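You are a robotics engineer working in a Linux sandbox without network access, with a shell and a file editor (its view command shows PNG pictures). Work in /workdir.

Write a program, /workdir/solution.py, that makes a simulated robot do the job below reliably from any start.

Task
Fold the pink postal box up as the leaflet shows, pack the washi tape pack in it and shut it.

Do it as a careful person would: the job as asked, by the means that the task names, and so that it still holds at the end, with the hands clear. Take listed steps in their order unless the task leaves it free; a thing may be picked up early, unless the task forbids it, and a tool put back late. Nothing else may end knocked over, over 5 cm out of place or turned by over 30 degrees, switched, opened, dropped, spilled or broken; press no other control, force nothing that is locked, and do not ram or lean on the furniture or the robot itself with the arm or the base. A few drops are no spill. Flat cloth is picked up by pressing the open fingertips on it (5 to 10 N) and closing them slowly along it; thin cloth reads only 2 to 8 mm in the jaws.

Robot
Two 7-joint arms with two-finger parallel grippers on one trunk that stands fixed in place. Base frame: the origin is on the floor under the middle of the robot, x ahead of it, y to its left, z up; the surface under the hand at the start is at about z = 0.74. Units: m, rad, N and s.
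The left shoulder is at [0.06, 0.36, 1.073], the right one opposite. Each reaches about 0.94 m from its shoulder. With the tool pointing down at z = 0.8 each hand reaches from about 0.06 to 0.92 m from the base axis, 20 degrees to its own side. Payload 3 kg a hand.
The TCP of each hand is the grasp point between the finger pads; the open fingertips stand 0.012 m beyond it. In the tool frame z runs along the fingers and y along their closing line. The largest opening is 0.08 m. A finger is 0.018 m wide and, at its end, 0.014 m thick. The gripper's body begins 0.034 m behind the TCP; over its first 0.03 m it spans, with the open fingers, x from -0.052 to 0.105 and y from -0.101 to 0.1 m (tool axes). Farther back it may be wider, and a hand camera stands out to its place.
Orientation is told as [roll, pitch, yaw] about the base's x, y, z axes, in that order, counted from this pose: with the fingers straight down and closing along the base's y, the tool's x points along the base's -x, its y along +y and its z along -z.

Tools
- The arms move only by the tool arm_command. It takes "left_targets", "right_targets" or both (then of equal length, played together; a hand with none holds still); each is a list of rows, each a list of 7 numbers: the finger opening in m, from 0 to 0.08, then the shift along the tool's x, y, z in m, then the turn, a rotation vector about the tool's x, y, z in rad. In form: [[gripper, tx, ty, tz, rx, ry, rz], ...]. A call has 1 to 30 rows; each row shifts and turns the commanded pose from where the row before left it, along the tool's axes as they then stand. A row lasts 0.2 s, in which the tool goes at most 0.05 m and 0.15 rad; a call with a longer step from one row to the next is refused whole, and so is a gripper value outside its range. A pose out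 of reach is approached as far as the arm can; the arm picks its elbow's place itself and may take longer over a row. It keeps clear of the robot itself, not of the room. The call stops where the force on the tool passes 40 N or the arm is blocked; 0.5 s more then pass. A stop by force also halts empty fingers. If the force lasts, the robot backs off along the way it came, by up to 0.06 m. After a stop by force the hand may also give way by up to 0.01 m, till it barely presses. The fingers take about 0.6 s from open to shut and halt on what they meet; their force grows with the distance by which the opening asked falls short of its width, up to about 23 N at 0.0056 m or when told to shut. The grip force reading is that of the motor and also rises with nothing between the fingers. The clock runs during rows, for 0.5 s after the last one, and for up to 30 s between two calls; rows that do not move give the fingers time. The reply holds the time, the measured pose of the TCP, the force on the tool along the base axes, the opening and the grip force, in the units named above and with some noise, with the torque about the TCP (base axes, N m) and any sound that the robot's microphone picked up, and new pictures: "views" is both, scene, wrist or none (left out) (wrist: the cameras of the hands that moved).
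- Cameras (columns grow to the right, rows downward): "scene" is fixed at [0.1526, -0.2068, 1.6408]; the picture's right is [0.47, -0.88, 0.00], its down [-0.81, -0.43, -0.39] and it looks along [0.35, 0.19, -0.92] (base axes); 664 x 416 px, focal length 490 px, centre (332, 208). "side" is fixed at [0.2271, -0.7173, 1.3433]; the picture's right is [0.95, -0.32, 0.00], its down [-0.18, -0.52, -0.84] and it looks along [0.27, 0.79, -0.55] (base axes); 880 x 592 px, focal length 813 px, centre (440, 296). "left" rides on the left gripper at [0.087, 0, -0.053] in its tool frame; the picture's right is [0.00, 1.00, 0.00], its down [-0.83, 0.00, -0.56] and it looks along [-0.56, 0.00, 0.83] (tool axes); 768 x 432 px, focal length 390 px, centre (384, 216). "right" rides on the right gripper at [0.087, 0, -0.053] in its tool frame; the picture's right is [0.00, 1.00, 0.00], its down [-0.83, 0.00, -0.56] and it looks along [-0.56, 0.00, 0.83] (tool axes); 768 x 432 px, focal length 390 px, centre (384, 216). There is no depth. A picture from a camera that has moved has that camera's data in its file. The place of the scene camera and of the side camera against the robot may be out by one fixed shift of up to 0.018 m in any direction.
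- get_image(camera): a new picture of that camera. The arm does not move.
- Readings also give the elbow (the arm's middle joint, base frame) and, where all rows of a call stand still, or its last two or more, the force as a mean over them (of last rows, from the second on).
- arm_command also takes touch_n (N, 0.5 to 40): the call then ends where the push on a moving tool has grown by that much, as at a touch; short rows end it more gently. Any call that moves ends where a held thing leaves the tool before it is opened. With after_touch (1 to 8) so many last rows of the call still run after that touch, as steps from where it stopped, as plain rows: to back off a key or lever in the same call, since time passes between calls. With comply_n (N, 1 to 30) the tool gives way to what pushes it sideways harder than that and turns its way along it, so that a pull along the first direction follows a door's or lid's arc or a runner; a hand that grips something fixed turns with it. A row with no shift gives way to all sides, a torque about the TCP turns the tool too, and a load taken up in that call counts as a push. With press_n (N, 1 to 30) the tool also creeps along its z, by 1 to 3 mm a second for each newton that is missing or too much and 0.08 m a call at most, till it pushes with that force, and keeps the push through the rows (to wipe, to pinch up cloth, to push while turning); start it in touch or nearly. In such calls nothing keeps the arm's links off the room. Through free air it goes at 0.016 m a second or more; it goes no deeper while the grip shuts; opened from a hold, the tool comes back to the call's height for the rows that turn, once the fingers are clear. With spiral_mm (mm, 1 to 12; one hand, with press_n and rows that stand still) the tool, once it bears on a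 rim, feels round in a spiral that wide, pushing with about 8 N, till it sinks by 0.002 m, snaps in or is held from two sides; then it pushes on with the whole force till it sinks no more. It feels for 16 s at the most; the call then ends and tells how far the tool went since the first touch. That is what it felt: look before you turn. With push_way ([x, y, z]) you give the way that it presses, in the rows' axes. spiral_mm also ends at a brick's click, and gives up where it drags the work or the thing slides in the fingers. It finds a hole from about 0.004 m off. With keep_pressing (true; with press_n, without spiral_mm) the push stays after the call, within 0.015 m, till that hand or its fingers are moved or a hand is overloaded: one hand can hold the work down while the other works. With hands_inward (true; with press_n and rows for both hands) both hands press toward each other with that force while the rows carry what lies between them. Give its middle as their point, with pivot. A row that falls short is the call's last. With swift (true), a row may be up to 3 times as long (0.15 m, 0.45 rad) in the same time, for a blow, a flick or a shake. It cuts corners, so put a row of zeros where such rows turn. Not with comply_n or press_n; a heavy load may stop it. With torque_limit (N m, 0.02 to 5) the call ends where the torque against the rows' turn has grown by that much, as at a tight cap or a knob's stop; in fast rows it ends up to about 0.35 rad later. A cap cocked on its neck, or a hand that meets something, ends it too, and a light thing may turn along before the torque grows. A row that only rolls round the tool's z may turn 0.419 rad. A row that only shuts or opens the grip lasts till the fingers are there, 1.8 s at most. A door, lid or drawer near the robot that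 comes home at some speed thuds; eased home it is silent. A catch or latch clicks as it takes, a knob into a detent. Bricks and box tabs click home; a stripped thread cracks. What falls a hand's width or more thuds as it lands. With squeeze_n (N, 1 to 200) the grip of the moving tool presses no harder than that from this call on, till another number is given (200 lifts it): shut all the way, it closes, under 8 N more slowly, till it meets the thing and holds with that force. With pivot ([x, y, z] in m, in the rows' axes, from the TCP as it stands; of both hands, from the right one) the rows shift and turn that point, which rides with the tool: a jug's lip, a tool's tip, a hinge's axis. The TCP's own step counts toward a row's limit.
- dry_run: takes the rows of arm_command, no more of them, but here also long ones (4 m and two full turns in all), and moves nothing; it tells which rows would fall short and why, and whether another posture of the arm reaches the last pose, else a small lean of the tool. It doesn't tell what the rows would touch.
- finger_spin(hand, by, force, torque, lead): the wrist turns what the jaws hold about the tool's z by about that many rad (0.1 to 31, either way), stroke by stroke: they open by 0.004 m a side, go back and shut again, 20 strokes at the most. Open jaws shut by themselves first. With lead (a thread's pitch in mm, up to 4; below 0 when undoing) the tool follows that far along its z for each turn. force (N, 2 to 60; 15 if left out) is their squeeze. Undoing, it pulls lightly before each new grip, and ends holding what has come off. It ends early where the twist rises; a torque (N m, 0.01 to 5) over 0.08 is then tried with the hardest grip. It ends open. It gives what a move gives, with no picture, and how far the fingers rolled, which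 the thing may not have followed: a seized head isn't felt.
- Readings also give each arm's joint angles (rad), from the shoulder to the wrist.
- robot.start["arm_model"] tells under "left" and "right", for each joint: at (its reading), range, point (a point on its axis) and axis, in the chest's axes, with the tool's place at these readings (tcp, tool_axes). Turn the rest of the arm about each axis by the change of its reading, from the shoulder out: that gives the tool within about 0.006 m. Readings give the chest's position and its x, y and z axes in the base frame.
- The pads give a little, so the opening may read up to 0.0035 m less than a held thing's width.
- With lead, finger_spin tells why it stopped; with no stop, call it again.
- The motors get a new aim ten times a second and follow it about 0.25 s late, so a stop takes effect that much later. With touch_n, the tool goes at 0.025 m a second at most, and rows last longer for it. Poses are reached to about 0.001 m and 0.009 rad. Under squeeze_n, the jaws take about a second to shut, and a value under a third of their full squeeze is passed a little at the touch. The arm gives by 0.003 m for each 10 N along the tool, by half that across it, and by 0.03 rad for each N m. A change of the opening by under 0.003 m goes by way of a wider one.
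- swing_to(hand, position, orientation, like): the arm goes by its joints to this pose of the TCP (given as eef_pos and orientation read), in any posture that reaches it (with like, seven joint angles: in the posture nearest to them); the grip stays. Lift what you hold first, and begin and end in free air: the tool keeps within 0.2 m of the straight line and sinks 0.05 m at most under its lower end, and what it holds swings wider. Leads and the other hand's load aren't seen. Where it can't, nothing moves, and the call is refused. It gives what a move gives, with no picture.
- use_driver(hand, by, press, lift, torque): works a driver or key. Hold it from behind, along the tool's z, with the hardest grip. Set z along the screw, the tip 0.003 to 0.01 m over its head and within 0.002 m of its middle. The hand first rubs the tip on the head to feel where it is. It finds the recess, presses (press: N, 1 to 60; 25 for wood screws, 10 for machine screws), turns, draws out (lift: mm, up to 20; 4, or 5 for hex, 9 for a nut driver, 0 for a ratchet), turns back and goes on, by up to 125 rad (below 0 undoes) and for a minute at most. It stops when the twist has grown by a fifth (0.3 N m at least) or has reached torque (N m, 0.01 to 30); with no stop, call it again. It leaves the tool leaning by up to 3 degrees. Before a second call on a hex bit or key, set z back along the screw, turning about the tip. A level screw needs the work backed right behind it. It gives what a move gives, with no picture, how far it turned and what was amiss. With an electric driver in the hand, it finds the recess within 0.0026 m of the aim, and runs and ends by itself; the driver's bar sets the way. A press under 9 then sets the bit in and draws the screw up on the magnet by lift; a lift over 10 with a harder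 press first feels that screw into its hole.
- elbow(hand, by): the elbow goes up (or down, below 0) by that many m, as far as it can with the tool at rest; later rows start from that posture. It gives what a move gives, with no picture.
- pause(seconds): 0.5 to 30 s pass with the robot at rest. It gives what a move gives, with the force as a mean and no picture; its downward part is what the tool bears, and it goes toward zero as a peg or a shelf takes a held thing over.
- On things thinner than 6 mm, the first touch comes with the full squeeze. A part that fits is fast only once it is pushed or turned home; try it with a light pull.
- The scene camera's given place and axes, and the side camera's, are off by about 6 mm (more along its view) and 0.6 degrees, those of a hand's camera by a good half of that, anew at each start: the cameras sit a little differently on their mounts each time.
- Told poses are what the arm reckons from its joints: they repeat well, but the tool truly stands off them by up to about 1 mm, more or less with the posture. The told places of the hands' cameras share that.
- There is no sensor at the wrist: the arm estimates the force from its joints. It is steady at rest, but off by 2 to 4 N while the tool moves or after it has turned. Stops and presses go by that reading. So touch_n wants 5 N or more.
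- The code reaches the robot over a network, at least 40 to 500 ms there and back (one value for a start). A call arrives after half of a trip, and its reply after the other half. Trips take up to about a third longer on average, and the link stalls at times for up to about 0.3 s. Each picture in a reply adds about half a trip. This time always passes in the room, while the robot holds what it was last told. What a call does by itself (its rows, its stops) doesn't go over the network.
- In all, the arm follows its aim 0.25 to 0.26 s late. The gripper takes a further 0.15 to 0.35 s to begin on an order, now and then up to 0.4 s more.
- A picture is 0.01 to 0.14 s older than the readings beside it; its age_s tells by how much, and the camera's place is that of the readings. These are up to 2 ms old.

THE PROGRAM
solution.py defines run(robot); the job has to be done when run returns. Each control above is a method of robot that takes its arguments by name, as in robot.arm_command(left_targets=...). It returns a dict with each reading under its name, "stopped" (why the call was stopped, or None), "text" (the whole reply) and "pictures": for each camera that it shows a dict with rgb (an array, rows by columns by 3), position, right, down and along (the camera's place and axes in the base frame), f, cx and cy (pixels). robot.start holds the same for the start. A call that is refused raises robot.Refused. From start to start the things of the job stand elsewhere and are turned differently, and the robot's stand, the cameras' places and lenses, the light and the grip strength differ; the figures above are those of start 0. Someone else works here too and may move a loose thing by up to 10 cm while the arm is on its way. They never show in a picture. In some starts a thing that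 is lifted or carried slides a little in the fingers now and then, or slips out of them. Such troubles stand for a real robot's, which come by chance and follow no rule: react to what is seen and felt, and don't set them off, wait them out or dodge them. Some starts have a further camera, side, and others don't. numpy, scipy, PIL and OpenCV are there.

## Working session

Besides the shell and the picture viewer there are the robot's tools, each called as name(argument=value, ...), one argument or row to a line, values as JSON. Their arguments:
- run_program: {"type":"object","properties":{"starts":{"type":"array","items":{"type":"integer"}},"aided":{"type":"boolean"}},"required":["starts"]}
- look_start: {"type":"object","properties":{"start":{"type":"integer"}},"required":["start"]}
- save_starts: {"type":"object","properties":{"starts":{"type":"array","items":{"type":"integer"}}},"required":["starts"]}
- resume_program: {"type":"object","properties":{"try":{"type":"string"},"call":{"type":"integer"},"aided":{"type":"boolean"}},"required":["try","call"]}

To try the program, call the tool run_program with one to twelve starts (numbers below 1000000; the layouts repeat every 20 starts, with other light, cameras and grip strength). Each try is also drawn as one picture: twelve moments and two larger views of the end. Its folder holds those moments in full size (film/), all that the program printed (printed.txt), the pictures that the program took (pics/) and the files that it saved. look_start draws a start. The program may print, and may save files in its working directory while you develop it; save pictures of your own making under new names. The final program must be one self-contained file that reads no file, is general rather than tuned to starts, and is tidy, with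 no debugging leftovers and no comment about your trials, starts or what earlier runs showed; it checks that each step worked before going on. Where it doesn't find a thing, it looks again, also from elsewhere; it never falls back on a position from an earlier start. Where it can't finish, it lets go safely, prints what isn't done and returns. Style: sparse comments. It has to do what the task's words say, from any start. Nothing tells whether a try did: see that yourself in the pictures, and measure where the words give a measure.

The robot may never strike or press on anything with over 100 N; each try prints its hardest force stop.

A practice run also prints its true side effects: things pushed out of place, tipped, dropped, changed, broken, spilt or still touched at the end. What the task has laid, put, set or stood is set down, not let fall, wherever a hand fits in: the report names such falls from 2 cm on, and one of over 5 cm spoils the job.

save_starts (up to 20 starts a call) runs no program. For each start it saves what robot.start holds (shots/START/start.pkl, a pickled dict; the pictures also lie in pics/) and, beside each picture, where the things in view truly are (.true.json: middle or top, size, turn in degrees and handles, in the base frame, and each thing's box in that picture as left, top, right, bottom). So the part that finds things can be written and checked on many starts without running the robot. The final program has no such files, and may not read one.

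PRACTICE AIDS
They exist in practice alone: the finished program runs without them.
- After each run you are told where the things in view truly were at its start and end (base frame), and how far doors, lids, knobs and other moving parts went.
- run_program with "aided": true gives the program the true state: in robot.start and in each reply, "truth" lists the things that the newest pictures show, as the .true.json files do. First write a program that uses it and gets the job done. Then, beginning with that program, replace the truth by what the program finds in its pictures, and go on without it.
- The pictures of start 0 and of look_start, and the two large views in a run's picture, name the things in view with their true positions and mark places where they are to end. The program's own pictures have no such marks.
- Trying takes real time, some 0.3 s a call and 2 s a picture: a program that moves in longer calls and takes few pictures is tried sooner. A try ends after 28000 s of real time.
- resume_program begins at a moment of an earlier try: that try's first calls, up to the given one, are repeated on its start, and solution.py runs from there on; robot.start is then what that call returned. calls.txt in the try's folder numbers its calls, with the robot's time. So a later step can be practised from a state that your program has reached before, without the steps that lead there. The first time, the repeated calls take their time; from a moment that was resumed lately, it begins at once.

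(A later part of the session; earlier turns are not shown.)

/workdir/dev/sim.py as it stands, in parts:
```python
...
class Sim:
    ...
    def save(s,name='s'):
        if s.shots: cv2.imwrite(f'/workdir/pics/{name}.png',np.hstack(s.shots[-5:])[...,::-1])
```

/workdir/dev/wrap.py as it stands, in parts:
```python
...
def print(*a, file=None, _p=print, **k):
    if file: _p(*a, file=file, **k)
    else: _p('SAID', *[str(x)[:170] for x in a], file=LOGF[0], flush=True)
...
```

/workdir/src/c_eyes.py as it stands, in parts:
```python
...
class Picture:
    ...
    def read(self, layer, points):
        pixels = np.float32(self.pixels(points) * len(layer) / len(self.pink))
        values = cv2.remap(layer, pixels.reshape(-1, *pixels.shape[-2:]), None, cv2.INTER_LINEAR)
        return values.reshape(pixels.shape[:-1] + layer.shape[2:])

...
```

run_program(
  starts=[111,112,113,114,115,116,117,118,119,120],
)

```text
start 111: the program ran to its end; ended at 645 s after 392 calls; force stops 0; side effects: none; picture: runs/113_start111/film.png
truly, at the start (base frame, m): pink postal box middle [0.471, -0.323, 0.741], turned -41.0 degrees; washi tape pack middle [0.499, -0.021, 0.75], turned 53.0 degrees; pink postal box inside top [0.474, -0.32, 0.742], turned -41.0 degrees; pink postal box front wall middle [0.421, -0.381, 0.741], turned to 0.0 degrees (shut 90.0, open 0.0); pink postal box right front ear middle [0.506, -0.453, 0.741], turned to -0.0 degrees (shut 90.0, open 0.0); pink postal box left front ear middle [0.337, -0.307, 0.741], turned to -0.0 degrees (shut 90.0, open 0.0); letter peg middle [0.47, -0.6, 0.767], turned -90.0 degrees; pink postal box right outer wall middle [0.558, -0.398, 0.741], turned to -0.0 degrees (shut 90.0, open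 0.0); pink postal box tuck flap middle [0.62, -0.151, 0.741], turned to -0.0 degrees (shut 90.0, open 0.0); pink postal box right wall top middle [0.578, -0.415, 0.741], turned to 0.0 degrees (shut 90.0, open 0.0); letter peg middle [0.525, -0.6, 0.767], turned -90.0 degrees; pink postal box left outer wall middle [0.384, -0.248, 0.741], turned to -0.0 degrees (shut 90.0, open 0.0); pink postal box right inner wall middle [0.597, -0.432, 0.741], turned to 0.0 degrees (shut 90.0, open 0.0); pink postal box back wall middle [0.522, -0.264, 0.741], turned to -0.0 degrees (shut 90.0, open 0.0); letter rack middle [0.525, -0.6, 0.75], turned -90.0 degrees; pink postal box left wall top middle [0.364, -0.23, 0.741], turned to 0.0 degrees (shut 90.0, open 0.0)
truly, at the end (base frame, m): pink postal box middle [0.432, -0.126, 0.741], turned -76.0 degrees; washi tape pack middle [0.432, -0.127, 0.752], turned 104.0 degrees; pink postal box inside top [0.436, -0.125, 0.742], turned -76.0 degrees; pink postal box left wall top middle [0.411, -0.04, 0.789], turned to 86.1 degrees (shut 90.0, open 0.0); pink postal box right wall top middle [0.454, -0.213, 0.789], turned to 90.1 degrees (shut 90.0, open 0.0); pink postal box left outer wall middle [0.411, -0.038, 0.765], turned to 89.4 degrees (shut 90.0, open 0.0); pink postal box right outer wall middle [0.454, -0.215, 0.765], turned to 89.5 degrees (shut 90.0, open 0.0); pink postal box right back ear middle [0.483, -0.205, 0.763], turned to 89.5 degrees (shut 90.0, open 0.0); pink postal box left back ear middle [0.44, -0.033, 0.763], turned to 89.5 degrees (shut 90.0, open 0.0); pink postal box left inner wall middle [0.412, -0.043, 0.766], turned to 93.0 degrees (shut 90.0, open 0.0); pink postal box left lid wing middle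 [0.411, -0.049, 0.772], turned to 96.6 degrees (shut 90.0, open 0.0); pink postal box right inner wall middle [0.453, -0.21, 0.765], turned to 90.1 degrees (shut 90.0, open 0.0); pink postal box right lid wing middle [0.449, -0.205, 0.772], turned to 95.8 degrees (shut 90.0, open 0.0); pink postal box left front ear middle [0.381, -0.048, 0.764], turned to 89.5 degrees (shut 90.0, open 0.0); pink postal box right front ear middle [0.424, -0.22, 0.764], turned to 89.5 degrees (shut 90.0, open 0.0); pink postal box lid middle [0.432, -0.126, 0.789], turned to 88.0 degrees (shut 90.0, open 0.0)
truly, parts that move: pink postal box front wall turns from 90 (shut) to 0 (open) degrees: 0 at the start, 0 to 145.4 on the way, 88.9 at the end; pink postal box right front ear turns from 90 (shut) to 0 (open) degrees: -0 at the start, -18.1 to 150.8 on the way, 89.5 at the end; pink postal box left front ear turns from 90 (shut) to 0 (open) degrees: -0 at the start, -18.1 to 151.6 on the way, 89.5 at the end; pink postal box right outer wall turns from 90 (shut) to 0 (open) degrees: -0 at the start, -0.1 to 90.5 on the way, 89.5 at the end; pink postal box tuck flap turns from 90 (shut) to 0 (open) degrees: -0 at the start, -0 to 134.1 on the way, 91.4 at the end; pink postal box right wall top turns from 90 (shut) to 0 (open) degrees: 0 at the start, 0 to 93.4 on the way, 90.1 at the end; pink postal box left outer wall turns from 90 (shut) to 0 (open) degrees: -0 at the start, -0.8 to 90.5 on the way, 89.4 at the end; pink postal box right inner wall turns from 90 (shut) to 0 (open) degrees: 0 at the start, 0 to 107.1 on the way, 90.1 at the end
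The box is folded, packed and shut.

start 112: the program ran to its end; ended at 661 s after 374 calls; force stops 0; side effects: none; picture: runs/113_start112/film.png
truly, at the start (base frame, m): pink postal box middle [0.347, -0.117, 0.741], turned -74.0 degrees; washi tape pack middle [0.546, 0.092, 0.75], turned 167.0 degrees; pink postal box inside top [0.351, -0.116, 0.742], turned -74.0 degrees; pink postal box right inner wall middle [0.393, -0.278, 0.741], turned to 0.0 degrees (shut 90.0, open 0.0); letter peg middle [0.48, -0.5, 0.767], turned -90.0 degrees; letter peg middle [0.425, -0.5, 0.767], turned -90.0 degrees; pink postal box right wall top middle [0.386, -0.253, 0.741], turned to 0.0 degrees (shut 90.0, open 0.0); letter peg middle [0.37, -0.5, 0.767], turned -90.0 degrees; pink postal box right back ear middle [0.45, -0.203, 0.741], turned to 0.0 degrees (shut 90.0, open 0.0); pink postal box right outer wall middle [0.378, -0.228, 0.741], turned to 0.0 degrees (shut 90.0, open 0.0); letter rack middle [0.425, -0.5, 0.75], turned -90.0 degrees; pink postal box right front ear middle [0.304, -0.245, 0.741], turned to -0.0 degrees (shut 90.0, open 0.0); pink postal box left lid wing middle [0.469, 0.022, 0.741], turned to 0.0 degrees (shut 90.0, open 0.0); pink postal box right lid wing middle [0.524, -0.17, 0.741], turned to 0.0 degrees (shut 90.0, open 0.0); pink postal box tuck flap middle [0.565, -0.055, 0.741], turned to -0.0 degrees (shut 90.0, open 0.0); pink postal box left back ear middle [0.389, 0.011, 0.741], turned to 0.0 degrees (shut 90.0, open 0.0)
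truly, at the end (base frame, m): pink postal box middle [0.357, -0.04, 0.741], turned -76.0 degrees; washi tape pack middle [0.358, -0.042, 0.752], turned 105.0 degrees; pink postal box inside top [0.361, -0.039, 0.742], turned -76.0 degrees; pink postal box left wall top middle [0.335, 0.046, 0.789], turned to 86.5 degrees (shut 90.0, open 0.0); pink postal box right wall top middle [0.379, -0.126, 0.789], turned to 90.1 degrees (shut 90.0, open 0.0); pink postal box left back ear middle [0.364, 0.053, 0.763], turned to 89.5 degrees (shut 90.0, open 0.0); pink postal box left outer wall middle [0.335, 0.048, 0.765], turned to 89.4 degrees (shut 90.0, open 0.0); pink postal box left lid wing middle [0.335, 0.038, 0.772], turned to 95.3 degrees (shut 90.0, open 0.0); pink postal box left inner wall middle [0.336, 0.043, 0.766], turned to 92.7 degrees (shut 90.0, open 0.0); pink postal box right outer wall middle [0.38, -0.128, 0.765], turned to 89.5 degrees (shut 90.0, open 0.0); pink postal box right back ear middle [0.408, -0.118, 0.763], turned to 89.5 degrees (shut 90.0, open 0.0); pink postal box right lid wing middle [0.375, -0.119, 0.772], turned to 94.6 degrees (shut 90.0, open 0.0); pink postal box right inner wall middle [0.379, -0.124, 0.765], turned to 89.8 degrees (shut 90.0, open 0.0); pink postal box right front ear middle [0.35, -0.134, 0.764], turned to 89.5 degrees (shut 90.0, open 0.0); pink postal box left front ear middle [0.305, 0.038, 0.764], turned to 89.5 degrees (shut 90.0, open 0.0); pink postal box back wall middle [0.409, -0.027, 0.765], turned to 91.6 degrees (shut 90.0, open 0.0)
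truly, parts that move: pink postal box right inner wall turns from 90 (shut) to 0 (open) degrees: 0 at the start, 0 to 99.9 on the way, 89.8 at the end; pink postal box right wall top turns from 90 (shut) to 0 (open) degrees: 0 at the start, -0.2 to 92.1 on the way, 90.1 at the end; pink postal box right back ear turns from 90 (shut) to 0 (open) degrees: 0 at the start, -35.5 to 148.6 on the way, 89.5 at the end; pink postal box right outer wall turns from 90 (shut) to 0 (open) degrees: 0 at the start, 0 to 90.5 on the way, 89.5 at the end; pink postal box right front ear turns from 90 (shut) to 0 (open) degrees: -0 at the start, -17.2 to 151.6 on the way, 89.5 at the end; pink postal box left lid wing turns from 90 (shut) to 0 (open) degrees: 0 at the start, 0 to 163.4 on the way, 95.3 at the end; pink postal box right lid wing turns from 90 (shut) to 0 (open) degrees: 0 at the start, -1.3 to 163.3 on the way, 94.6 at the end; pink postal box tuck flap turns from 90 (shut) to 0 (open) degrees: -0 at the start, -0 to 130.7 on the way, 91.6 at the end
The box is folded, packed and shut.

start 113: the program ran to its end; ended at 783 s after 393 calls; force stops 1, the hardest at 40 N; side effects: none; picture: runs/113_start113/film.png
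truly, at the start (base frame, m): pink postal box middle [0.372, -0.085, 0.741], turned -106.0 degrees; washi tape pack middle [0.514, 0.109, 0.75], turned -24.0 degrees; pink postal box inside top [0.376, -0.086, 0.742], turned -106.0 degrees; pink postal box right lid wing middle [0.496, -0.223, 0.741], turned to 0.0 degrees (shut 90.0, open 0.0); pink postal box right back ear middle [0.416, -0.213, 0.741], turned to 0.0 degrees (shut 90.0, open 0.0); pink postal box lid middle [0.521, -0.126, 0.741], turned to -0.0 degrees (shut 90.0, open 0.0); pink postal box back wall middle [0.447, -0.106, 0.741], turned to -0.0 degrees (shut 90.0, open 0.0); pink postal box tuck flap middle [0.591, -0.146, 0.741], turned to -0.0 degrees (shut 90.0, open 0.0); pink postal box right outer wall middle [0.342, -0.196, 0.741], turned to 0.0 degrees (shut 90.0, open 0.0); pink postal box right wall top middle [0.335, -0.221, 0.741], turned to 0.0 degrees (shut 90.0, open 0.0); pink postal box right inner wall middle [0.328, -0.246, 0.741], turned to 0.0 degrees (shut 90.0, open 0.0); leaflet middle [0.734, -0.115, 0.873], turned -90.0 degrees; pink postal box left lid wing middle [0.55, -0.03, 0.741], turned to 0.0 degrees (shut 90.0, open 0.0); pink postal box left back ear middle [0.475, 0.002, 0.741], turned to 0.0 degrees (shut 90.0, open 0.0); pink postal box left inner wall middle [0.417, 0.076, 0.741], turned to 0.0 degrees (shut 90.0, open 0.0); pink postal box right front ear middle [0.27, -0.172, 0.741], turned to -0.0 degrees (shut 90.0, open 0.0)
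truly, at the end (base frame, m): pink postal box middle [0.36, -0.041, 0.741], turned -75.0 degrees; washi tape pack middle [0.36, -0.041, 0.752], turned -75.0 degrees; pink postal box inside top [0.363, -0.04, 0.742], turned -75.0 degrees; pink postal box left wall top middle [0.337, 0.045, 0.789], turned to 86.5 degrees (shut 90.0, open 0.0); pink postal box right wall top middle [0.382, -0.126, 0.789], turned to 88.3 degrees (shut 90.0, open 0.0); pink postal box left back ear middle [0.365, 0.053, 0.763], turned to 89.5 degrees (shut 90.0, open 0.0); pink postal box left outer wall middle [0.336, 0.047, 0.765], turned to 89.4 degrees (shut 90.0, open 0.0); pink postal box right outer wall middle [0.383, -0.129, 0.765], turned to 89.5 degrees (shut 90.0, open 0.0); pink postal box left inner wall middle [0.337, 0.042, 0.766], turned to 92.6 degrees (shut 90.0, open 0.0); pink postal box left lid wing middle [0.336, 0.037, 0.771], turned to 94.7 degrees (shut 90.0, open 0.0); pink postal box right back ear middle [0.411, -0.118, 0.763], turned to 89.5 degrees (shut 90.0, open 0.0); pink postal box right inner wall middle [0.382, -0.124, 0.766], turned to 91.9 degrees (shut 90.0, open 0.0); pink postal box right lid wing middle [0.378, -0.119, 0.771], turned to 95.1 degrees (shut 90.0, open 0.0); pink postal box right front ear middle [0.353, -0.134, 0.764], turned to 89.5 degrees (shut 90.0, open 0.0); pink postal box left front ear middle [0.307, 0.037, 0.764], turned to 89.5 degrees (shut 90.0, open 0.0); pink postal box back wall middle [0.411, -0.027, 0.765], turned to 91.6 degrees (shut 90.0, open 0.0)
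truly, parts that move: pink postal box right lid wing turns from 90 (shut) to 0 (open) degrees: 0 at the start, -1.3 to 162.7 on the way, 95.1 at the end; pink postal box right back ear turns from 90 (shut) to 0 (open) degrees: 0 at the start, -31.2 to 151.2 on the way, 89.5 at the end; pink postal box lid turns from 90 (shut) to 0 (open) degrees: -0 at the start, -111.4 to 88.8 on the way, 88.8 at the end; pink postal box back wall turns from 90 (shut) to 0 (open) degrees: -0 at the start, -0 to 153.3 on the way, 91.6 at the end; pink postal box tuck flap turns from 90 (shut) to 0 (open) degrees: -0 at the start, -0 to 131.2 on the way, 90.7 at the end; pink postal box right outer wall turns from 90 (shut) to 0 (open) degrees: 0 at the start, 0 to 90.5 on the way, 89.5 at the end; pink postal box right wall top turns from 90 (shut) to 0 (open) degrees: 0 at the start, 0 to 92.2 on the way, 88.3 at the end; pink postal box right inner wall turns from 90 (shut) to 0 (open) degrees: 0 at the start, 0 to 108.4 on the way, 91.9 at the end
packing the washi tape: the left hand has missed its grip
packing the washi tape: not done yet
The box is folded, packed and shut.

start 114: the program ran to its end; ended at 687 s after 375 calls; force stops 0; side effects: none; picture: runs/113_start114/film.png
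truly, at the start (base frame, m): pink postal box middle [0.446, 0.014, 0.741], turned -112.0 degrees; washi tape pack middle [0.532, 0.226, 0.75], turned -5.0 degrees; pink postal box inside top [0.45, 0.012, 0.742], turned -112.0 degrees; pink postal box tuck flap middle [0.656, -0.072, 0.741], turned to -0.0 degrees (shut 90.0, open 0.0); leaflet middle [0.835, -0.002, 0.873], turned -88.0 degrees; pink postal box right lid wing middle [0.553, -0.138, 0.741], turned to 0.0 degrees (shut 90.0, open 0.0); pink postal box left inner wall middle [0.509, 0.169, 0.741], turned to 0.0 degrees (shut 90.0, open 0.0); pink postal box lid middle [0.588, -0.044, 0.741], turned to -0.0 degrees (shut 90.0, open 0.0); pink postal box left wall top middle [0.499, 0.145, 0.741], turned to 0.0 degrees (shut 90.0, open 0.0); letter peg middle [0.58, -0.4, 0.767], turned -90.0 degrees; pink postal box right back ear middle [0.474, -0.118, 0.741], turned to 0.0 degrees (shut 90.0, open 0.0); pink postal box left outer wall middle [0.489, 0.12, 0.741], turned to 0.0 degrees (shut 90.0, open 0.0); pink postal box left front ear middle [0.418, 0.146, 0.741], turned to -0.0 degrees (shut 90.0, open 0.0); pink postal box back wall middle [0.518, -0.015, 0.741], turned to -0.0 degrees (shut 90.0, open 0.0); pink postal box left back ear middle [0.558, 0.088, 0.741], turned to 0.0 degrees (shut 90.0, open 0.0); pink postal box left lid wing middle [0.628, 0.048, 0.741], turned to 0.0 degrees (shut 90.0, open 0.0)
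truly, at the end (base frame, m): pink postal box middle [0.434, -0.037, 0.741], turned -76.0 degrees; washi tape pack middle [0.433, -0.037, 0.752], turned -77.0 degrees; pink postal box inside top [0.438, -0.037, 0.742], turned -76.0 degrees; pink postal box left wall top middle [0.413, 0.049, 0.789], turned to 86.6 degrees (shut 90.0, open 0.0); pink postal box right wall top middle [0.455, -0.124, 0.789], turned to 88.8 degrees (shut 90.0, open 0.0); pink postal box left outer wall middle [0.412, 0.051, 0.765], turned to 89.4 degrees (shut 90.0, open 0.0); pink postal box right outer wall middle [0.455, -0.126, 0.765], turned to 89.5 degrees (shut 90.0, open 0.0); pink postal box left lid wing middle [0.412, 0.041, 0.772], turned to 95.3 degrees (shut 90.0, open 0.0); pink postal box left inner wall middle [0.413, 0.046, 0.766], turned to 92.6 degrees (shut 90.0, open 0.0); pink postal box left back ear middle [0.442, 0.056, 0.763], turned to 89.5 degrees (shut 90.0, open 0.0); pink postal box right back ear middle [0.484, -0.117, 0.763], turned to 89.5 degrees (shut 90.0, open 0.0); pink postal box right inner wall middle [0.454, -0.121, 0.766], turned to 91.5 degrees (shut 90.0, open 0.0); pink postal box right lid wing middle [0.45, -0.116, 0.772], turned to 96.2 degrees (shut 90.0, open 0.0); pink postal box left front ear middle [0.383, 0.041, 0.764], turned to 89.5 degrees (shut 90.0, open 0.0); pink postal box right front ear middle [0.425, -0.131, 0.764], turned to 89.5 degrees (shut 90.0, open 0.0); letter peg middle [0.525, -0.4, 0.767], turned -90.0 degrees
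truly, parts that move: pink postal box tuck flap turns from 90 (shut) to 0 (open) degrees: -0 at the start, -0 to 129 on the way, 91.2 at the end; pink postal box right lid wing turns from 90 (shut) to 0 (open) degrees: 0 at the start, -1 to 164.8 on the way, 96.2 at the end; pink postal box left inner wall turns from 90 (shut) to 0 (open) degrees: 0 at the start, 0 to 120.8 on the way, 92.6 at the end; pink postal box lid turns from 90 (shut) to 0 (open) degrees: -0 at the start, -110.9 to 88.3 on the way, 88.3 at the end; pink postal box left wall top turns from 90 (shut) to 0 (open) degrees: 0 at the start, 0 to 88.9 on the way, 86.6 at the end; pink postal box right back ear turns from 90 (shut) to 0 (open) degrees: 0 at the start, -32.9 to 148 on the way, 89.5 at the end; pink postal box left outer wall turns from 90 (shut) to 0 (open) degrees: 0 at the start, -0.8 to 90.6 on the way, 89.4 at the end; pink postal box left front ear turns from 90 (shut) to 0 (open) degrees: -0 at the start, -17.1 to 152.5 on the way, 89.5 at the end
The box is folded, packed and shut.

start 115: the program ran to its end; ended at 1138 s after 520 calls; force stops 1, the hardest at 40 N; side effects: none; picture: runs/113_start115/film.png
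truly, at the start (base frame, m): pink postal box middle [0.335, -0.146, 0.741], turned -74.0 degrees; washi tape pack middle [0.473, 0.057, 0.75], turned -24.0 degrees; pink postal box inside top [0.339, -0.145, 0.742], turned -74.0 degrees; pink postal box left lid wing middle [0.458, -0.007, 0.741], turned to 0.0 degrees (shut 90.0, open 0.0); pink postal box left back ear middle [0.378, -0.018, 0.741], turned to 0.0 degrees (shut 90.0, open 0.0); pink postal box tuck flap middle [0.554, -0.084, 0.741], turned to -0.0 degrees (shut 90.0, open 0.0); pink postal box lid middle [0.483, -0.104, 0.741], turned to -0.0 degrees (shut 90.0, open 0.0); pink postal box back wall middle [0.41, -0.125, 0.741], turned to -0.0 degrees (shut 90.0, open 0.0); pink postal box left wall top middle [0.297, -0.01, 0.741], turned to 0.0 degrees (shut 90.0, open 0.0); pink postal box left inner wall middle [0.29, 0.015, 0.741], turned to 0.0 degrees (shut 90.0, open 0.0); pink postal box left outer wall middle [0.304, -0.035, 0.741], turned to 0.0 degrees (shut 90.0, open 0.0); letter peg middle [0.48, -0.55, 0.767], turned -90.0 degrees; letter peg middle [0.425, -0.55, 0.767], turned -90.0 degrees; pink postal box right lid wing middle [0.512, -0.2, 0.741], turned to 0.0 degrees (shut 90.0, open 0.0); letter rack middle [0.425, -0.55, 0.75], turned -90.0 degrees; letter peg middle [0.37, -0.55, 0.767], turned -90.0 degrees
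truly, at the end (base frame, m): pink postal box middle [0.588, -0.022, 0.741], turned -88.0 degrees; washi tape pack middle [0.589, -0.021, 0.752], turned -90.0 degrees; pink postal box inside top [0.592, -0.022, 0.742], turned -88.0 degrees; leaflet middle [0.75, -0.166, 0.873], turned -91.0 degrees; pink postal box right lid wing middle [0.598, -0.103, 0.814], turned to 93.8 degrees (shut 90.0, open 0.0); pink postal box left lid wing middle [0.593, 0.059, 0.814], turned to 97.0 degrees (shut 90.0, open 0.0); pink postal box right wall top middle [0.591, -0.111, 0.789], turned to 87.9 degrees (shut 90.0, open 0.0); pink postal box left wall top middle [0.585, 0.067, 0.789], turned to 86.3 degrees (shut 90.0, open 0.0); pink postal box right outer wall middle [0.591, -0.113, 0.765], turned to 89.4 degrees (shut 90.0, open 0.0); pink postal box left back ear middle [0.618, 0.068, 0.766], turned to 89.7 degrees (shut 90.0, open 0.0); pink postal box right back ear middle [0.624, -0.109, 0.766], turned to 89.6 degrees (shut 90.0, open 0.0); pink postal box left outer wall middle [0.585, 0.069, 0.765], turned to 89.4 degrees (shut 90.0, open 0.0); pink postal box right inner wall middle [0.591, -0.108, 0.766], turned to 91.2 degrees (shut 90.0, open 0.0); pink postal box left inner wall middle [0.585, 0.064, 0.766], turned to 92.8 degrees (shut 90.0, open 0.0); pink postal box right front ear middle [0.562, -0.111, 0.763], turned to 89.5 degrees (shut 90.0, open 0.0); pink postal box left front ear middle [0.556, 0.066, 0.763], turned to 89.5 degrees (shut 90.0, open 0.0)
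truly, parts that move: pink postal box left lid wing turns from 90 (shut) to 0 (open) degrees: 0 at the start, -0.2 to 165.4 on the way, 97 at the end; pink postal box left back ear turns from 90 (shut) to 0 (open) degrees: 0 at the start, -32.9 to 149 on the way, 89.7 at the end; pink postal box tuck flap turns from 90 (shut) to 0 (open) degrees: -0 at the start, -0 to 150.4 on the way, 41.3 at the end; pink postal box lid turns from 90 (shut) to 0 (open) degrees: -0 at the start, -111 to 94.5 on the way, 52.8 at the end; pink postal box back wall turns from 90 (shut) to 0 (open) degrees: -0 at the start, -0.1 to 153.6 on the way, 83.7 at the end; pink postal box left wall top turns from 90 (shut) to 0 (open) degrees: 0 at the start, 0 to 88.5 on the way, 86.3 at the end; pink postal box left inner wall turns from 90 (shut) to 0 (open) degrees: 0 at the start, 0 to 114.9 on the way, 92.8 at the end; pink postal box left outer wall turns from 90 (shut) to 0 (open) degrees: 0 at the start, -0.7 to 90.6 on the way, 89.4 at the end
shutting the lid: stopped in row 8 (left hand): the force on the tool passed its limit at 40 N (the readings are from after the stop); the commanded pose is now the measured one
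shutting the lid: not done yet
shutting the lid: not done yet
shutting the lid: not done yet
shutting the lid: not done yet
shutting the lid: not done yet
shutting the lid: not done yet
shutting the lid: not done yet
shutting the lid: not done yet
shutting the lid: not done yet
Not done: shutting the lid.

start 116: the program ran to its end; ended at 727 s after 394 calls; force stops 0; side effects: none; picture: runs/113_start116/film.png
truly, at the start (base frame, m): pink postal box middle [0.359, -0.101, 0.741], turned -94.0 degrees; washi tape pack middle [0.578, 0.098, 0.75], turned 55.0 degrees; pink postal box inside top [0.363, -0.101, 0.742], turned -94.0 degrees; pink postal box right lid wing middle [0.507, -0.212, 0.741], turned to 0.0 degrees (shut 90.0, open 0.0); pink postal box tuck flap middle [0.586, -0.118, 0.741], turned to -0.0 degrees (shut 90.0, open 0.0); pink postal box right back ear middle [0.427, -0.218, 0.741], turned to 0.0 degrees (shut 90.0, open 0.0); pink postal box lid middle [0.513, -0.112, 0.741], turned to -0.0 degrees (shut 90.0, open 0.0); leaflet middle [0.784, -0.115, 0.873], turned -90.0 degrees; pink postal box back wall middle [0.437, -0.106, 0.741], turned to -0.0 degrees (shut 90.0, open 0.0); letter peg middle [0.53, -0.5, 0.767], turned -90.0 degrees; pink postal box right wall top middle [0.349, -0.242, 0.741], turned to 0.0 degrees (shut 90.0, open 0.0); pink postal box right inner wall middle [0.347, -0.267, 0.741], turned to 0.0 degrees (shut 90.0, open 0.0); pink postal box right outer wall middle [0.351, -0.215, 0.741], turned to 0.0 degrees (shut 90.0, open 0.0); letter peg middle [0.475, -0.5, 0.767], turned -90.0 degrees; letter rack middle [0.475, -0.5, 0.75], turned -90.0 degrees; letter peg middle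 [0.42, -0.5, 0.767], turned -90.0 degrees
truly, at the end (base frame, m): pink postal box middle [0.398, -0.039, 0.741], turned -76.0 degrees; washi tape pack middle [0.4, -0.04, 0.752], turned 105.0 degrees; pink postal box inside top [0.402, -0.038, 0.742], turned -76.0 degrees; pink postal box left wall top middle [0.376, 0.047, 0.789], turned to 86.8 degrees (shut 90.0, open 0.0); pink postal box right wall top middle [0.42, -0.125, 0.789], turned to 89.6 degrees (shut 90.0, open 0.0); pink postal box left back ear middle [0.405, 0.054, 0.763], turned to 89.5 degrees (shut 90.0, open 0.0); pink postal box left outer wall middle [0.375, 0.049, 0.765], turned to 89.4 degrees (shut 90.0, open 0.0); pink postal box left lid wing middle [0.375, 0.038, 0.772], turned to 95.2 degrees (shut 90.0, open 0.0); pink postal box left inner wall middle [0.376, 0.044, 0.766], turned to 92.3 degrees (shut 90.0, open 0.0); pink postal box right outer wall middle [0.421, -0.127, 0.765], turned to 89.5 degrees (shut 90.0, open 0.0); pink postal box right back ear middle [0.449, -0.118, 0.763], turned to 89.5 degrees (shut 90.0, open 0.0); pink postal box right inner wall middle [0.419, -0.123, 0.766], turned to 90.5 degrees (shut 90.0, open 0.0); pink postal box right lid wing middle [0.416, -0.118, 0.772], turned to 95.4 degrees (shut 90.0, open 0.0); pink postal box left front ear middle [0.346, 0.039, 0.764], turned to 89.5 degrees (shut 90.0, open 0.0); pink postal box right front ear middle [0.39, -0.133, 0.764], turned to 89.5 degrees (shut 90.0, open 0.0); pink postal box lid middle [0.398, -0.039, 0.789], turned to 88.1 degrees (shut 90.0, open 0.0)
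truly, parts that move: pink postal box right lid wing turns from 90 (shut) to 0 (open) degrees: 0 at the start, -1.2 to 163 on the way, 95.4 at the end; pink postal box tuck flap turns from 90 (shut) to 0 (open) degrees: -0 at the start, -0 to 133.6 on the way, 91.4 at the end; pink postal box right back ear turns from 90 (shut) to 0 (open) degrees: 0 at the start, -35.9 to 151.5 on the way, 89.5 at the end; pink postal box lid turns from 90 (shut) to 0 (open) degrees: -0 at the start, -112 to 88.2 on the way, 88.1 at the end; pink postal box back wall turns from 90 (shut) to 0 (open) degrees: -0 at the start, -0 to 154.5 on the way, 91.4 at the end; pink postal box right wall top turns from 90 (shut) to 0 (open) degrees: 0 at the start, 0 to 92.8 on the way, 89.6 at the end; pink postal box right inner wall turns from 90 (shut) to 0 (open) degrees: 0 at the start, 0 to 102.3 on the way, 90.5 at the end; pink postal box right outer wall turns from 90 (shut) to 0 (open) degrees: 0 at the start, 0 to 90.5 on the way, 89.5 at the end
packing the washi tape: a fingertip has landed on something
packing the washi tape: not done yet
The box is folded, packed and shut.

start 117: the program ran to its end; ended at 726 s after 418 calls; force stops 1, the hardest at 40 N; side effects: none; picture: runs/113_start117/film.png
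truly, at the start (base frame, m): pink postal box middle [0.433, -0.08, 0.741], turned -55.0 degrees; washi tape pack middle [0.494, 0.127, 0.752], turned -3.0 degrees; pink postal box inside top [0.436, -0.078, 0.742], turned -55.0 degrees; pink postal box right inner wall middle [0.529, -0.217, 0.741], turned to 0.0 degrees (shut 90.0, open 0.0); pink postal box right wall top middle [0.514, -0.196, 0.741], turned to 0.0 degrees (shut 90.0, open 0.0); pink postal box right front ear middle [0.435, -0.215, 0.741], turned to -0.0 degrees (shut 90.0, open 0.0); pink postal box right outer wall middle [0.499, -0.174, 0.741], turned to -0.0 degrees (shut 90.0, open 0.0); pink postal box right back ear middle [0.559, -0.128, 0.741], turned to 0.0 degrees (shut 90.0, open 0.0); letter peg middle [0.53, -0.5, 0.767], turned -90.0 degrees; letter peg middle [0.475, -0.5, 0.767], turned -90.0 degrees; pink postal box front wall middle [0.369, -0.125, 0.741], turned to 0.0 degrees (shut 90.0, open 0.0); letter peg middle [0.42, -0.5, 0.767], turned -90.0 degrees; letter rack middle [0.475, -0.5, 0.75], turned -90.0 degrees; pink postal box right lid wing middle [0.618, -0.073, 0.741], turned to 0.0 degrees (shut 90.0, open 0.0); pink postal box back wall middle [0.496, -0.036, 0.741], turned to -0.0 degrees (shut 90.0, open 0.0); pink postal box left lid wing middle [0.503, 0.091, 0.741], turned to -0.0 degrees (shut 90.0, open 0.0)
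truly, at the end (base frame, m): pink postal box middle [0.398, -0.039, 0.741], turned -76.0 degrees; washi tape pack middle [0.399, -0.039, 0.752], turned -75.0 degrees; pink postal box inside top [0.401, -0.038, 0.742], turned -76.0 degrees; pink postal box left wall top middle [0.376, 0.047, 0.789], turned to 85.6 degrees (shut 90.0, open 0.0); pink postal box right wall top middle [0.42, -0.125, 0.789], turned to 89.2 degrees (shut 90.0, open 0.0); pink postal box left back ear middle [0.405, 0.054, 0.763], turned to 89.5 degrees (shut 90.0, open 0.0); pink postal box left outer wall middle [0.375, 0.049, 0.765], turned to 89.4 degrees (shut 90.0, open 0.0); pink postal box right outer wall middle [0.42, -0.128, 0.765], turned to 89.5 degrees (shut 90.0, open 0.0); pink postal box left lid wing middle [0.376, 0.039, 0.772], turned to 94.1 degrees (shut 90.0, open 0.0); pink postal box left inner wall middle [0.376, 0.044, 0.766], turned to 93.5 degrees (shut 90.0, open 0.0); pink postal box right back ear middle [0.449, -0.118, 0.763], turned to 89.5 degrees (shut 90.0, open 0.0); pink postal box right lid wing middle [0.416, -0.118, 0.772], turned to 94.3 degrees (shut 90.0, open 0.0); pink postal box right inner wall middle [0.419, -0.123, 0.766], turned to 91.0 degrees (shut 90.0, open 0.0); pink postal box right front ear middle [0.39, -0.133, 0.764], turned to 89.5 degrees (shut 90.0, open 0.0); pink postal box left front ear middle [0.346, 0.039, 0.764], turned to 89.5 degrees (shut 90.0, open 0.0); pink postal box lid middle [0.398, -0.039, 0.789], turned to 89.5 degrees (shut 90.0, open 0.0)
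truly, parts that move: pink postal box right inner wall turns from 90 (shut) to 0 (open) degrees: 0 at the start, 0 to 107.1 on the way, 91 at the end; pink postal box right wall top turns from 90 (shut) to 0 (open) degrees: 0 at the start, 0 to 93.4 on the way, 89.2 at the end; pink postal box right front ear turns from 90 (shut) to 0 (open) degrees: -0 at the start, -22 to 151.9 on the way, 89.5 at the end; pink postal box right outer wall turns from 90 (shut) to 0 (open) degrees: -0 at the start, -0.1 to 90.5 on the way, 89.5 at the end; pink postal box right back ear turns from 90 (shut) to 0 (open) degrees: 0 at the start, -35.8 to 147.6 on the way, 89.5 at the end; pink postal box front wall turns from 90 (shut) to 0 (open) degrees: 0 at the start, -0.5 to 146.7 on the way, 89.4 at the end; pink postal box right lid wing turns from 90 (shut) to 0 (open) degrees: 0 at the start, -1.1 to 162.1 on the way, 94.3 at the end; pink postal box back wall turns from 90 (shut) to 0 (open) degrees: -0 at the start, -0 to 154.5 on the way, 90.5 at the end
folding the front wall: stopped in row 11 (right hand): the force on the tool passed its limit at 40 N (the readings are from after the stop); the commanded pose is now the measured one
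folding the front wall: not done yet
The box is folded, packed and shut.

start 118: the program ran to its end; ended at 851 s after 425 calls; force stops 0; side effects: none; picture: runs/113_start118/film.png
truly, at the start (base frame, m): pink postal box middle [0.684, -0.105, 0.741], turned 162.0 degrees; washi tape pack middle [0.702, 0.075, 0.75], turned -124.0 degrees; pink postal box inside top [0.683, -0.109, 0.742], turned 162.0 degrees; pink postal box lid middle [0.636, -0.251, 0.741], turned to -0.0 degrees (shut 90.0, open 0.0); pink postal box tuck flap middle [0.613, -0.321, 0.741], turned to -0.0 degrees (shut 90.0, open 0.0); pink postal box back wall middle [0.66, -0.179, 0.741], turned to -0.0 degrees (shut 90.0, open 0.0); pink postal box right lid wing middle [0.54, -0.222, 0.741], turned to 0.0 degrees (shut 90.0, open 0.0); pink postal box left lid wing middle [0.731, -0.284, 0.741], turned to 0.0 degrees (shut 90.0, open 0.0); pink postal box right back ear middle [0.554, -0.142, 0.741], turned to 0.0 degrees (shut 90.0, open 0.0); pink postal box left back ear middle [0.766, -0.211, 0.741], turned to 0.0 degrees (shut 90.0, open 0.0); pink postal box right outer wall middle [0.574, -0.069, 0.741], turned to -0.0 degrees (shut 90.0, open 0.0); pink postal box left outer wall middle [0.793, -0.14, 0.741], turned to -0.0 degrees (shut 90.0, open 0.0); pink postal box right front ear middle [0.601, 0.002, 0.741], turned to -0.0 degrees (shut 90.0, open 0.0); letter peg middle [0.67, -0.5, 0.767], turned -90.0 degrees; pink postal box right wall top middle [0.549, -0.061, 0.741], turned to -0.0 degrees (shut 90.0, open 0.0); pink postal box left wall top middle [0.818, -0.148, 0.741], turned to 0.0 degrees (shut 90.0, open 0.0)
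truly, at the end (base frame, m): pink postal box middle [0.638, -0.041, 0.741], turned -39.0 degrees; washi tape pack middle [0.637, -0.039, 0.752], turned -40.0 degrees; pink postal box inside top [0.64, -0.037, 0.742], turned -39.0 degrees; pink postal box right wall top middle [0.706, -0.097, 0.789], turned to 87.1 degrees (shut 90.0, open 0.0); pink postal box left wall top middle [0.569, 0.016, 0.789], turned to 87.2 degrees (shut 90.0, open 0.0); pink postal box left lid wing middle [0.573, 0.009, 0.772], turned to 93.1 degrees (shut 90.0, open 0.0); pink postal box right lid wing middle [0.699, -0.094, 0.772], turned to 94.5 degrees (shut 90.0, open 0.0); pink postal box left front ear middle [0.55, -0.008, 0.764], turned to 89.5 degrees (shut 90.0, open 0.0); pink postal box right front ear middle [0.687, -0.12, 0.764], turned to 89.5 degrees (shut 90.0, open 0.0); pink postal box left outer wall middle [0.567, 0.017, 0.765], turned to 89.4 degrees (shut 90.0, open 0.0); pink postal box right outer wall middle [0.708, -0.098, 0.765], turned to 89.5 degrees (shut 90.0, open 0.0); pink postal box right inner wall middle [0.705, -0.095, 0.766], turned to 93.2 degrees (shut 90.0, open 0.0); pink postal box left inner wall middle [0.571, 0.014, 0.766], turned to 91.9 degrees (shut 90.0, open 0.0); pink postal box right back ear middle [0.725, -0.074, 0.763], turned to 89.5 degrees (shut 90.0, open 0.0); pink postal box left back ear middle [0.588, 0.039, 0.763], turned to 89.5 degrees (shut 90.0, open 0.0); pink postal box lid middle [0.638, -0.041, 0.789], turned to 88.3 degrees (shut 90.0, open 0.0)
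truly, parts that move: pink postal box lid turns from 90 (shut) to 0 (open) degrees: -0 at the start, -112.1 to 88.3 on the way, 88.3 at the end; pink postal box tuck flap turns from 90 (shut) to 0 (open) degrees: -0 at the start, -0 to 130.4 on the way, 91.2 at the end; pink postal box back wall turns from 90 (shut) to 0 (open) degrees: -0 at the start, -0.1 to 154.5 on the way, 91.4 at the end; pink postal box right lid wing turns from 90 (shut) to 0 (open) degrees: 0 at the start, -1.7 to 161.3 on the way, 94.5 at the end; pink postal box left lid wing turns from 90 (shut) to 0 (open) degrees: 0 at the start, 0 to 158.7 on the way, 93.1 at the end; pink postal box right back ear turns from 90 (shut) to 0 (open) degrees: 0 at the start, -35.7 to 150.4 on the way, 89.5 at the end; pink postal box left back ear turns from 90 (shut) to 0 (open) degrees: 0 at the start, -36.8 to 151.1 on the way, 89.5 at the end; pink postal box right outer wall turns from 90 (shut) to 0 (open) degrees: -0 at the start, -0.4 to 90.5 on the way, 89.5 at the end
folding the tuck flap and the lid up: a pose is out of reach
folding the tuck flap and the lid up: a pose is out of reach
shutting the lid: a pose is out of reach
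shutting the lid: a pose is out of reach
The box is folded, packed and shut.

start 119: the program ran to its end; ended at 713 s after 372 calls; force stops 0; side effects: none; picture: runs/113_start119/film.png
truly, at the start (base frame, m): pink postal box middle [0.393, -0.122, 0.741], turned -92.0 degrees; washi tape pack middle [0.566, 0.063, 0.75], turned 56.0 degrees; pink postal box inside top [0.397, -0.123, 0.742], turned -92.0 degrees; pink postal box left inner wall middle [0.399, 0.045, 0.741], turned to 0.0 degrees (shut 90.0, open 0.0); pink postal box right back ear middle [0.465, -0.237, 0.741], turned to 0.0 degrees (shut 90.0, open 0.0); pink postal box right inner wall middle [0.387, -0.29, 0.741], turned to 0.0 degrees (shut 90.0, open 0.0); pink postal box right wall top middle [0.388, -0.264, 0.741], turned to 0.0 degrees (shut 90.0, open 0.0); pink postal box right outer wall middle [0.389, -0.237, 0.741], turned to 0.0 degrees (shut 90.0, open 0.0); pink postal box left wall top middle [0.398, 0.019, 0.741], turned to 0.0 degrees (shut 90.0, open 0.0); pink postal box left back ear middle [0.473, -0.014, 0.741], turned to 0.0 degrees (shut 90.0, open 0.0); pink postal box right lid wing middle [0.546, -0.228, 0.741], turned to 0.0 degrees (shut 90.0, open 0.0); pink postal box left outer wall middle [0.397, -0.008, 0.741], turned to 0.0 degrees (shut 90.0, open 0.0); pink postal box left lid wing middle [0.553, -0.028, 0.741], turned to 0.0 degrees (shut 90.0, open 0.0); pink postal box back wall middle [0.471, -0.125, 0.741], turned to -0.0 degrees (shut 90.0, open 0.0); pink postal box right front ear middle [0.313, -0.231, 0.741], turned to -0.0 degrees (shut 90.0, open 0.0); pink postal box lid middle [0.547, -0.128, 0.741], turned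 to -0.0 degrees (shut 90.0, open 0.0)
truly, at the end (base frame, m): pink postal box middle [0.402, -0.073, 0.741], turned -76.0 degrees; washi tape pack middle [0.401, -0.074, 0.752], turned 105.0 degrees; pink postal box inside top [0.406, -0.072, 0.742], turned -76.0 degrees; pink postal box left wall top middle [0.381, 0.013, 0.789], turned to 86.6 degrees (shut 90.0, open 0.0); pink postal box right wall top middle [0.423, -0.16, 0.789], turned to 89.8 degrees (shut 90.0, open 0.0); pink postal box left outer wall middle [0.381, 0.015, 0.765], turned to 89.4 degrees (shut 90.0, open 0.0); pink postal box left back ear middle [0.41, 0.02, 0.763], turned to 89.5 degrees (shut 90.0, open 0.0); pink postal box left inner wall middle [0.382, 0.01, 0.766], turned to 92.6 degrees (shut 90.0, open 0.0); pink postal box right outer wall middle [0.423, -0.162, 0.765], turned to 89.5 degrees (shut 90.0, open 0.0); pink postal box left lid wing middle [0.381, 0.005, 0.771], turned to 96.1 degrees (shut 90.0, open 0.0); pink postal box right back ear middle [0.452, -0.152, 0.763], turned to 89.5 degrees (shut 90.0, open 0.0); pink postal box right inner wall middle [0.422, -0.157, 0.765], turned to 90.5 degrees (shut 90.0, open 0.0); pink postal box right lid wing middle [0.419, -0.153, 0.771], turned to 94.3 degrees (shut 90.0, open 0.0); pink postal box left front ear middle [0.351, 0.006, 0.764], turned to 89.5 degrees (shut 90.0, open 0.0); pink postal box right front ear middle [0.393, -0.167, 0.764], turned to 89.5 degrees (shut 90.0, open 0.0); pink postal box lid middle [0.402, -0.073, 0.789], turned to 88.6 degrees (shut 90.0, open 0.0)
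truly, parts that move: pink postal box left inner wall turns from 90 (shut) to 0 (open) degrees: 0 at the start, 0 to 116.6 on the way, 92.6 at the end; pink postal box right back ear turns from 90 (shut) to 0 (open) degrees: 0 at the start, -34.9 to 148.2 on the way, 89.5 at the end; pink postal box right inner wall turns from 90 (shut) to 0 (open) degrees: 0 at the start, 0 to 103.9 on the way, 90.5 at the end; pink postal box right wall top turns from 90 (shut) to 0 (open) degrees: 0 at the start, 0 to 93.7 on the way, 89.8 at the end; pink postal box right outer wall turns from 90 (shut) to 0 (open) degrees: 0 at the start, 0 to 90.5 on the way, 89.5 at the end; pink postal box left wall top turns from 90 (shut) to 0 (open) degrees: 0 at the start, 0 to 88.3 on the way, 86.6 at the end; pink postal box left back ear turns from 90 (shut) to 0 (open) degrees: 0 at the start, -34.9 to 147.9 on the way, 89.5 at the end; pink postal box right lid wing turns from 90 (shut) to 0 (open) degrees: 0 at the start, -1.3 to 161.8 on the way, 94.3 at the end
The box is folded, packed and shut.

start 120: the program ran to its end; ended at 684 s after 373 calls; force stops 1, the hardest at 40 N; side effects: none; picture: runs/113_start120/film.png
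truly, at the start (base frame, m): pink postal box middle [0.399, -0.103, 0.741], turned -75.0 degrees; washi tape pack middle [0.577, 0.136, 0.75], turned 153.0 degrees; pink postal box inside top [0.403, -0.102, 0.742], turned -75.0 degrees; pink postal box right inner wall middle [0.441, -0.264, 0.741], turned to 0.0 degrees (shut 90.0, open 0.0); pink postal box right wall top middle [0.435, -0.239, 0.741], turned to 0.0 degrees (shut 90.0, open 0.0); pink postal box right outer wall middle [0.428, -0.214, 0.741], turned to 0.0 degrees (shut 90.0, open 0.0); pink postal box right back ear middle [0.501, -0.191, 0.741], turned to 0.0 degrees (shut 90.0, open 0.0); pink postal box right front ear middle [0.354, -0.23, 0.741], turned to -0.0 degrees (shut 90.0, open 0.0); pink postal box right lid wing middle [0.576, -0.16, 0.741], turned to 0.0 degrees (shut 90.0, open 0.0); letter peg middle [0.475, -0.45, 0.767], turned -90.0 degrees; letter peg middle [0.42, -0.45, 0.767], turned -90.0 degrees; letter peg middle [0.53, -0.45, 0.767], turned -90.0 degrees; pink postal box back wall middle [0.474, -0.083, 0.741], turned to -0.0 degrees (shut 90.0, open 0.0); letter rack middle [0.475, -0.45, 0.75], turned -90.0 degrees; pink postal box front wall middle [0.325, -0.122, 0.741], turned to 0.0 degrees (shut 90.0, open 0.0); pink postal box lid middle [0.548, -0.064, 0.741], turned to -0.0 degrees (shut 90.0, open 0.0)
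truly, at the end (base frame, m): pink postal box middle [0.398, -0.04, 0.741], turned -76.0 degrees; washi tape pack middle [0.399, -0.041, 0.752], turned 104.0 degrees; pink postal box inside top [0.401, -0.039, 0.742], turned -76.0 degrees; pink postal box left wall top middle [0.376, 0.046, 0.789], turned to 87.3 degrees (shut 90.0, open 0.0); pink postal box right wall top middle [0.419, -0.126, 0.789], turned to 89.2 degrees (shut 90.0, open 0.0); pink postal box left back ear middle [0.405, 0.053, 0.763], turned to 89.5 degrees (shut 90.0, open 0.0); pink postal box left outer wall middle [0.375, 0.048, 0.765], turned to 89.4 degrees (shut 90.0, open 0.0); pink postal box left lid wing middle [0.376, 0.039, 0.772], turned to 93.3 degrees (shut 90.0, open 0.0); pink postal box right outer wall middle [0.42, -0.128, 0.765], turned to 89.5 degrees (shut 90.0, open 0.0); pink postal box left inner wall middle [0.377, 0.043, 0.766], turned to 91.8 degrees (shut 90.0, open 0.0); pink postal box right back ear middle [0.448, -0.119, 0.763], turned to 89.5 degrees (shut 90.0, open 0.0); pink postal box right inner wall middle [0.419, -0.124, 0.766], turned to 91.1 degrees (shut 90.0, open 0.0); pink postal box right lid wing middle [0.415, -0.119, 0.772], turned to 94.5 degrees (shut 90.0, open 0.0); pink postal box right front ear middle [0.389, -0.133, 0.764], turned to 89.5 degrees (shut 90.0, open 0.0); pink postal box left front ear middle [0.346, 0.039, 0.764], turned to 89.5 degrees (shut 90.0, open 0.0); pink postal box lid middle [0.398, -0.04, 0.789], turned to 88.6 degrees (shut 90.0, open 0.0)
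truly, parts that move: pink postal box right inner wall turns from 90 (shut) to 0 (open) degrees: 0 at the start, 0 to 103.6 on the way, 91.1 at the end; pink postal box right wall top turns from 90 (shut) to 0 (open) degrees: 0 at the start, 0 to 92.4 on the way, 89.2 at the end; pink postal box right outer wall turns from 90 (shut) to 0 (open) degrees: 0 at the start, 0 to 90.5 on the way, 89.5 at the end; pink postal box right back ear turns from 90 (shut) to 0 (open) degrees: 0 at the start, -35.5 to 150.7 on the way, 89.5 at the end; pink postal box right front ear turns from 90 (shut) to 0 (open) degrees: -0 at the start, -16.7 to 150.4 on the way, 89.5 at the end; pink postal box right lid wing turns from 90 (shut) to 0 (open) degrees: 0 at the start, -1.8 to 162.6 on the way, 94.5 at the end; pink postal box back wall turns from 90 (shut) to 0 (open) degrees: -0 at the start, -0 to 154.6 on the way, 91.3 at the end; pink postal box front wall turns from 90 (shut) to 0 (open) degrees: 0 at the start, 0 to 145 on the way, 89.2 at the end
The box is folded, packed and shut.
```

```bash
cd /workdir; python - <<'E'
L=open('runs/113_start115/calls.txt').read().splitlines()
ps=[i for i,l in enumerate(L) if 'pause' in l]
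print([L[i].split()[0]+':'+L[i].split()[1] for i in ps])
print(';'.join(l.replace(' s ',' ').replace('arm_command','A').replace('get_image','I').replace('swing_to','S') for l in L[325:420]))
E
ls runs/113_start115/film; ls runs/113_start115/pics/*.png | xargs -n1 basename | sed 's/.png//' | awk -F_ '$1>340 && $1<460' | tr '\n' ' '
```

```text
['79:172.2', '104:256.1', '127:302.3', '137:325.1', '165:376.9', '182:408.6', '258:567.1', '284:620.2', '335:716.5', '337:728.6', '381:829.4', '399:869.6', '416:910.5', '434:957.4', '452:999.8', '470:1039.1', '488:1078.3', '506:1115.3']
326 695.8 I;327 696.5 I;328 700.4 S;329 702.0 A;330 705.3 A;331 706.9 A;332 709.2 A;333 711.4 A;334 713.5 A;335 716.5 pause;336 719.7 A;337 728.6 pause;338 730.1 A;339 731.7 A;340 733.4 A;341 735.1 A;342 737.2 A;343 743.7 S;344 745.3 A;345 750.0 S;346 751.6 A;347 752.1 I;348 752.9 I;349 753.6 I;350 757.5 A;351 761.4 S;352 761.8 I;353 762.5 I;354 763.2 I;355 765.5 A;356 767.9 A;357 771.3 A;358 773.9 A;359 775.1 A;360 776.8 A;361 778.3 A;362 779.5 A;363 781.4 A;364 782.9 A;365 787.1 S;366 789.0 A;367 795.8 S;368 797.5 A;369 798.0 I;370 798.6 I;371 799.3 I;372 805.8 A;373 810.4 S;374 810.8 I;375 811.5 I;376 812.2 I;377 814.6 A;378 817.4 A;379 820.8 A;380 823.4 A;381 829.4 pause;382 831.4 A;383 836.4 S;384 837.8 A;385 839.8 S;386 841.0 A;387 841.4 I;388 842.0 I;389 842.7 I;390 846.8 A;391 851.3 S;392 851.7 I;393 852.4 I;394 853.1 I;395 855.0 A;396 857.8 A;397 861.1 A;398 863.7 A;399 869.6 pause;400 871.6 A;401 877.3 S;402 878.7 A;403 879.8 A;404 880.3 I;405 880.9 I;406 881.6 I;407 887.3 A;408 892.0 S;409 892.4 I;410 893.1 I;411 893.8 I;412 896.4 A;413 898.7 A;414 902.1 A;415 904.6 A;416 910.5 pause;417 912.5 A;418 917.8 S;419 919.7 A;420 925.6 S
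00_0s.png
01_123s.png
02_355s.png
03_420s.png
04_588s.png
05_654s.png
06_681s.png
07_811s.png
08_940s.png
09_1021s.png
10_1088s.png
11_1138s.png
341_scene 342_left 345_scene 346_left 347_right 352_scene 353_left 374_scene 375_left 376_right 379_scene 380_left 381_right 396_scene 397_left 398_right 401_scene 402_left 403_right 414_scene 415_left 416_right 419_scene 420_left 421_right 431_scene 432_left 433_right 436_scene 437_left 438_right 449_scene 450_left 451_right 454_scene 455_left 456_right 
```

```bash
cd /workdir && python -c "
from PIL import Image
import numpy as np
fs=['375_left','376_right','380_left','381_right','397_left','398_right']
im=[np.array(Image.open('runs/113_start115/pics/'+f+'.png').convert('RGB'))[::-1,::-1] for f in fs]
Image.fromarray(np.vstack([np.hstack(im[i:i+2]) for i in range(0,6,2)])).resize((1152,972)).save('pics/m1.png')
"
```

```text
(no output)
```

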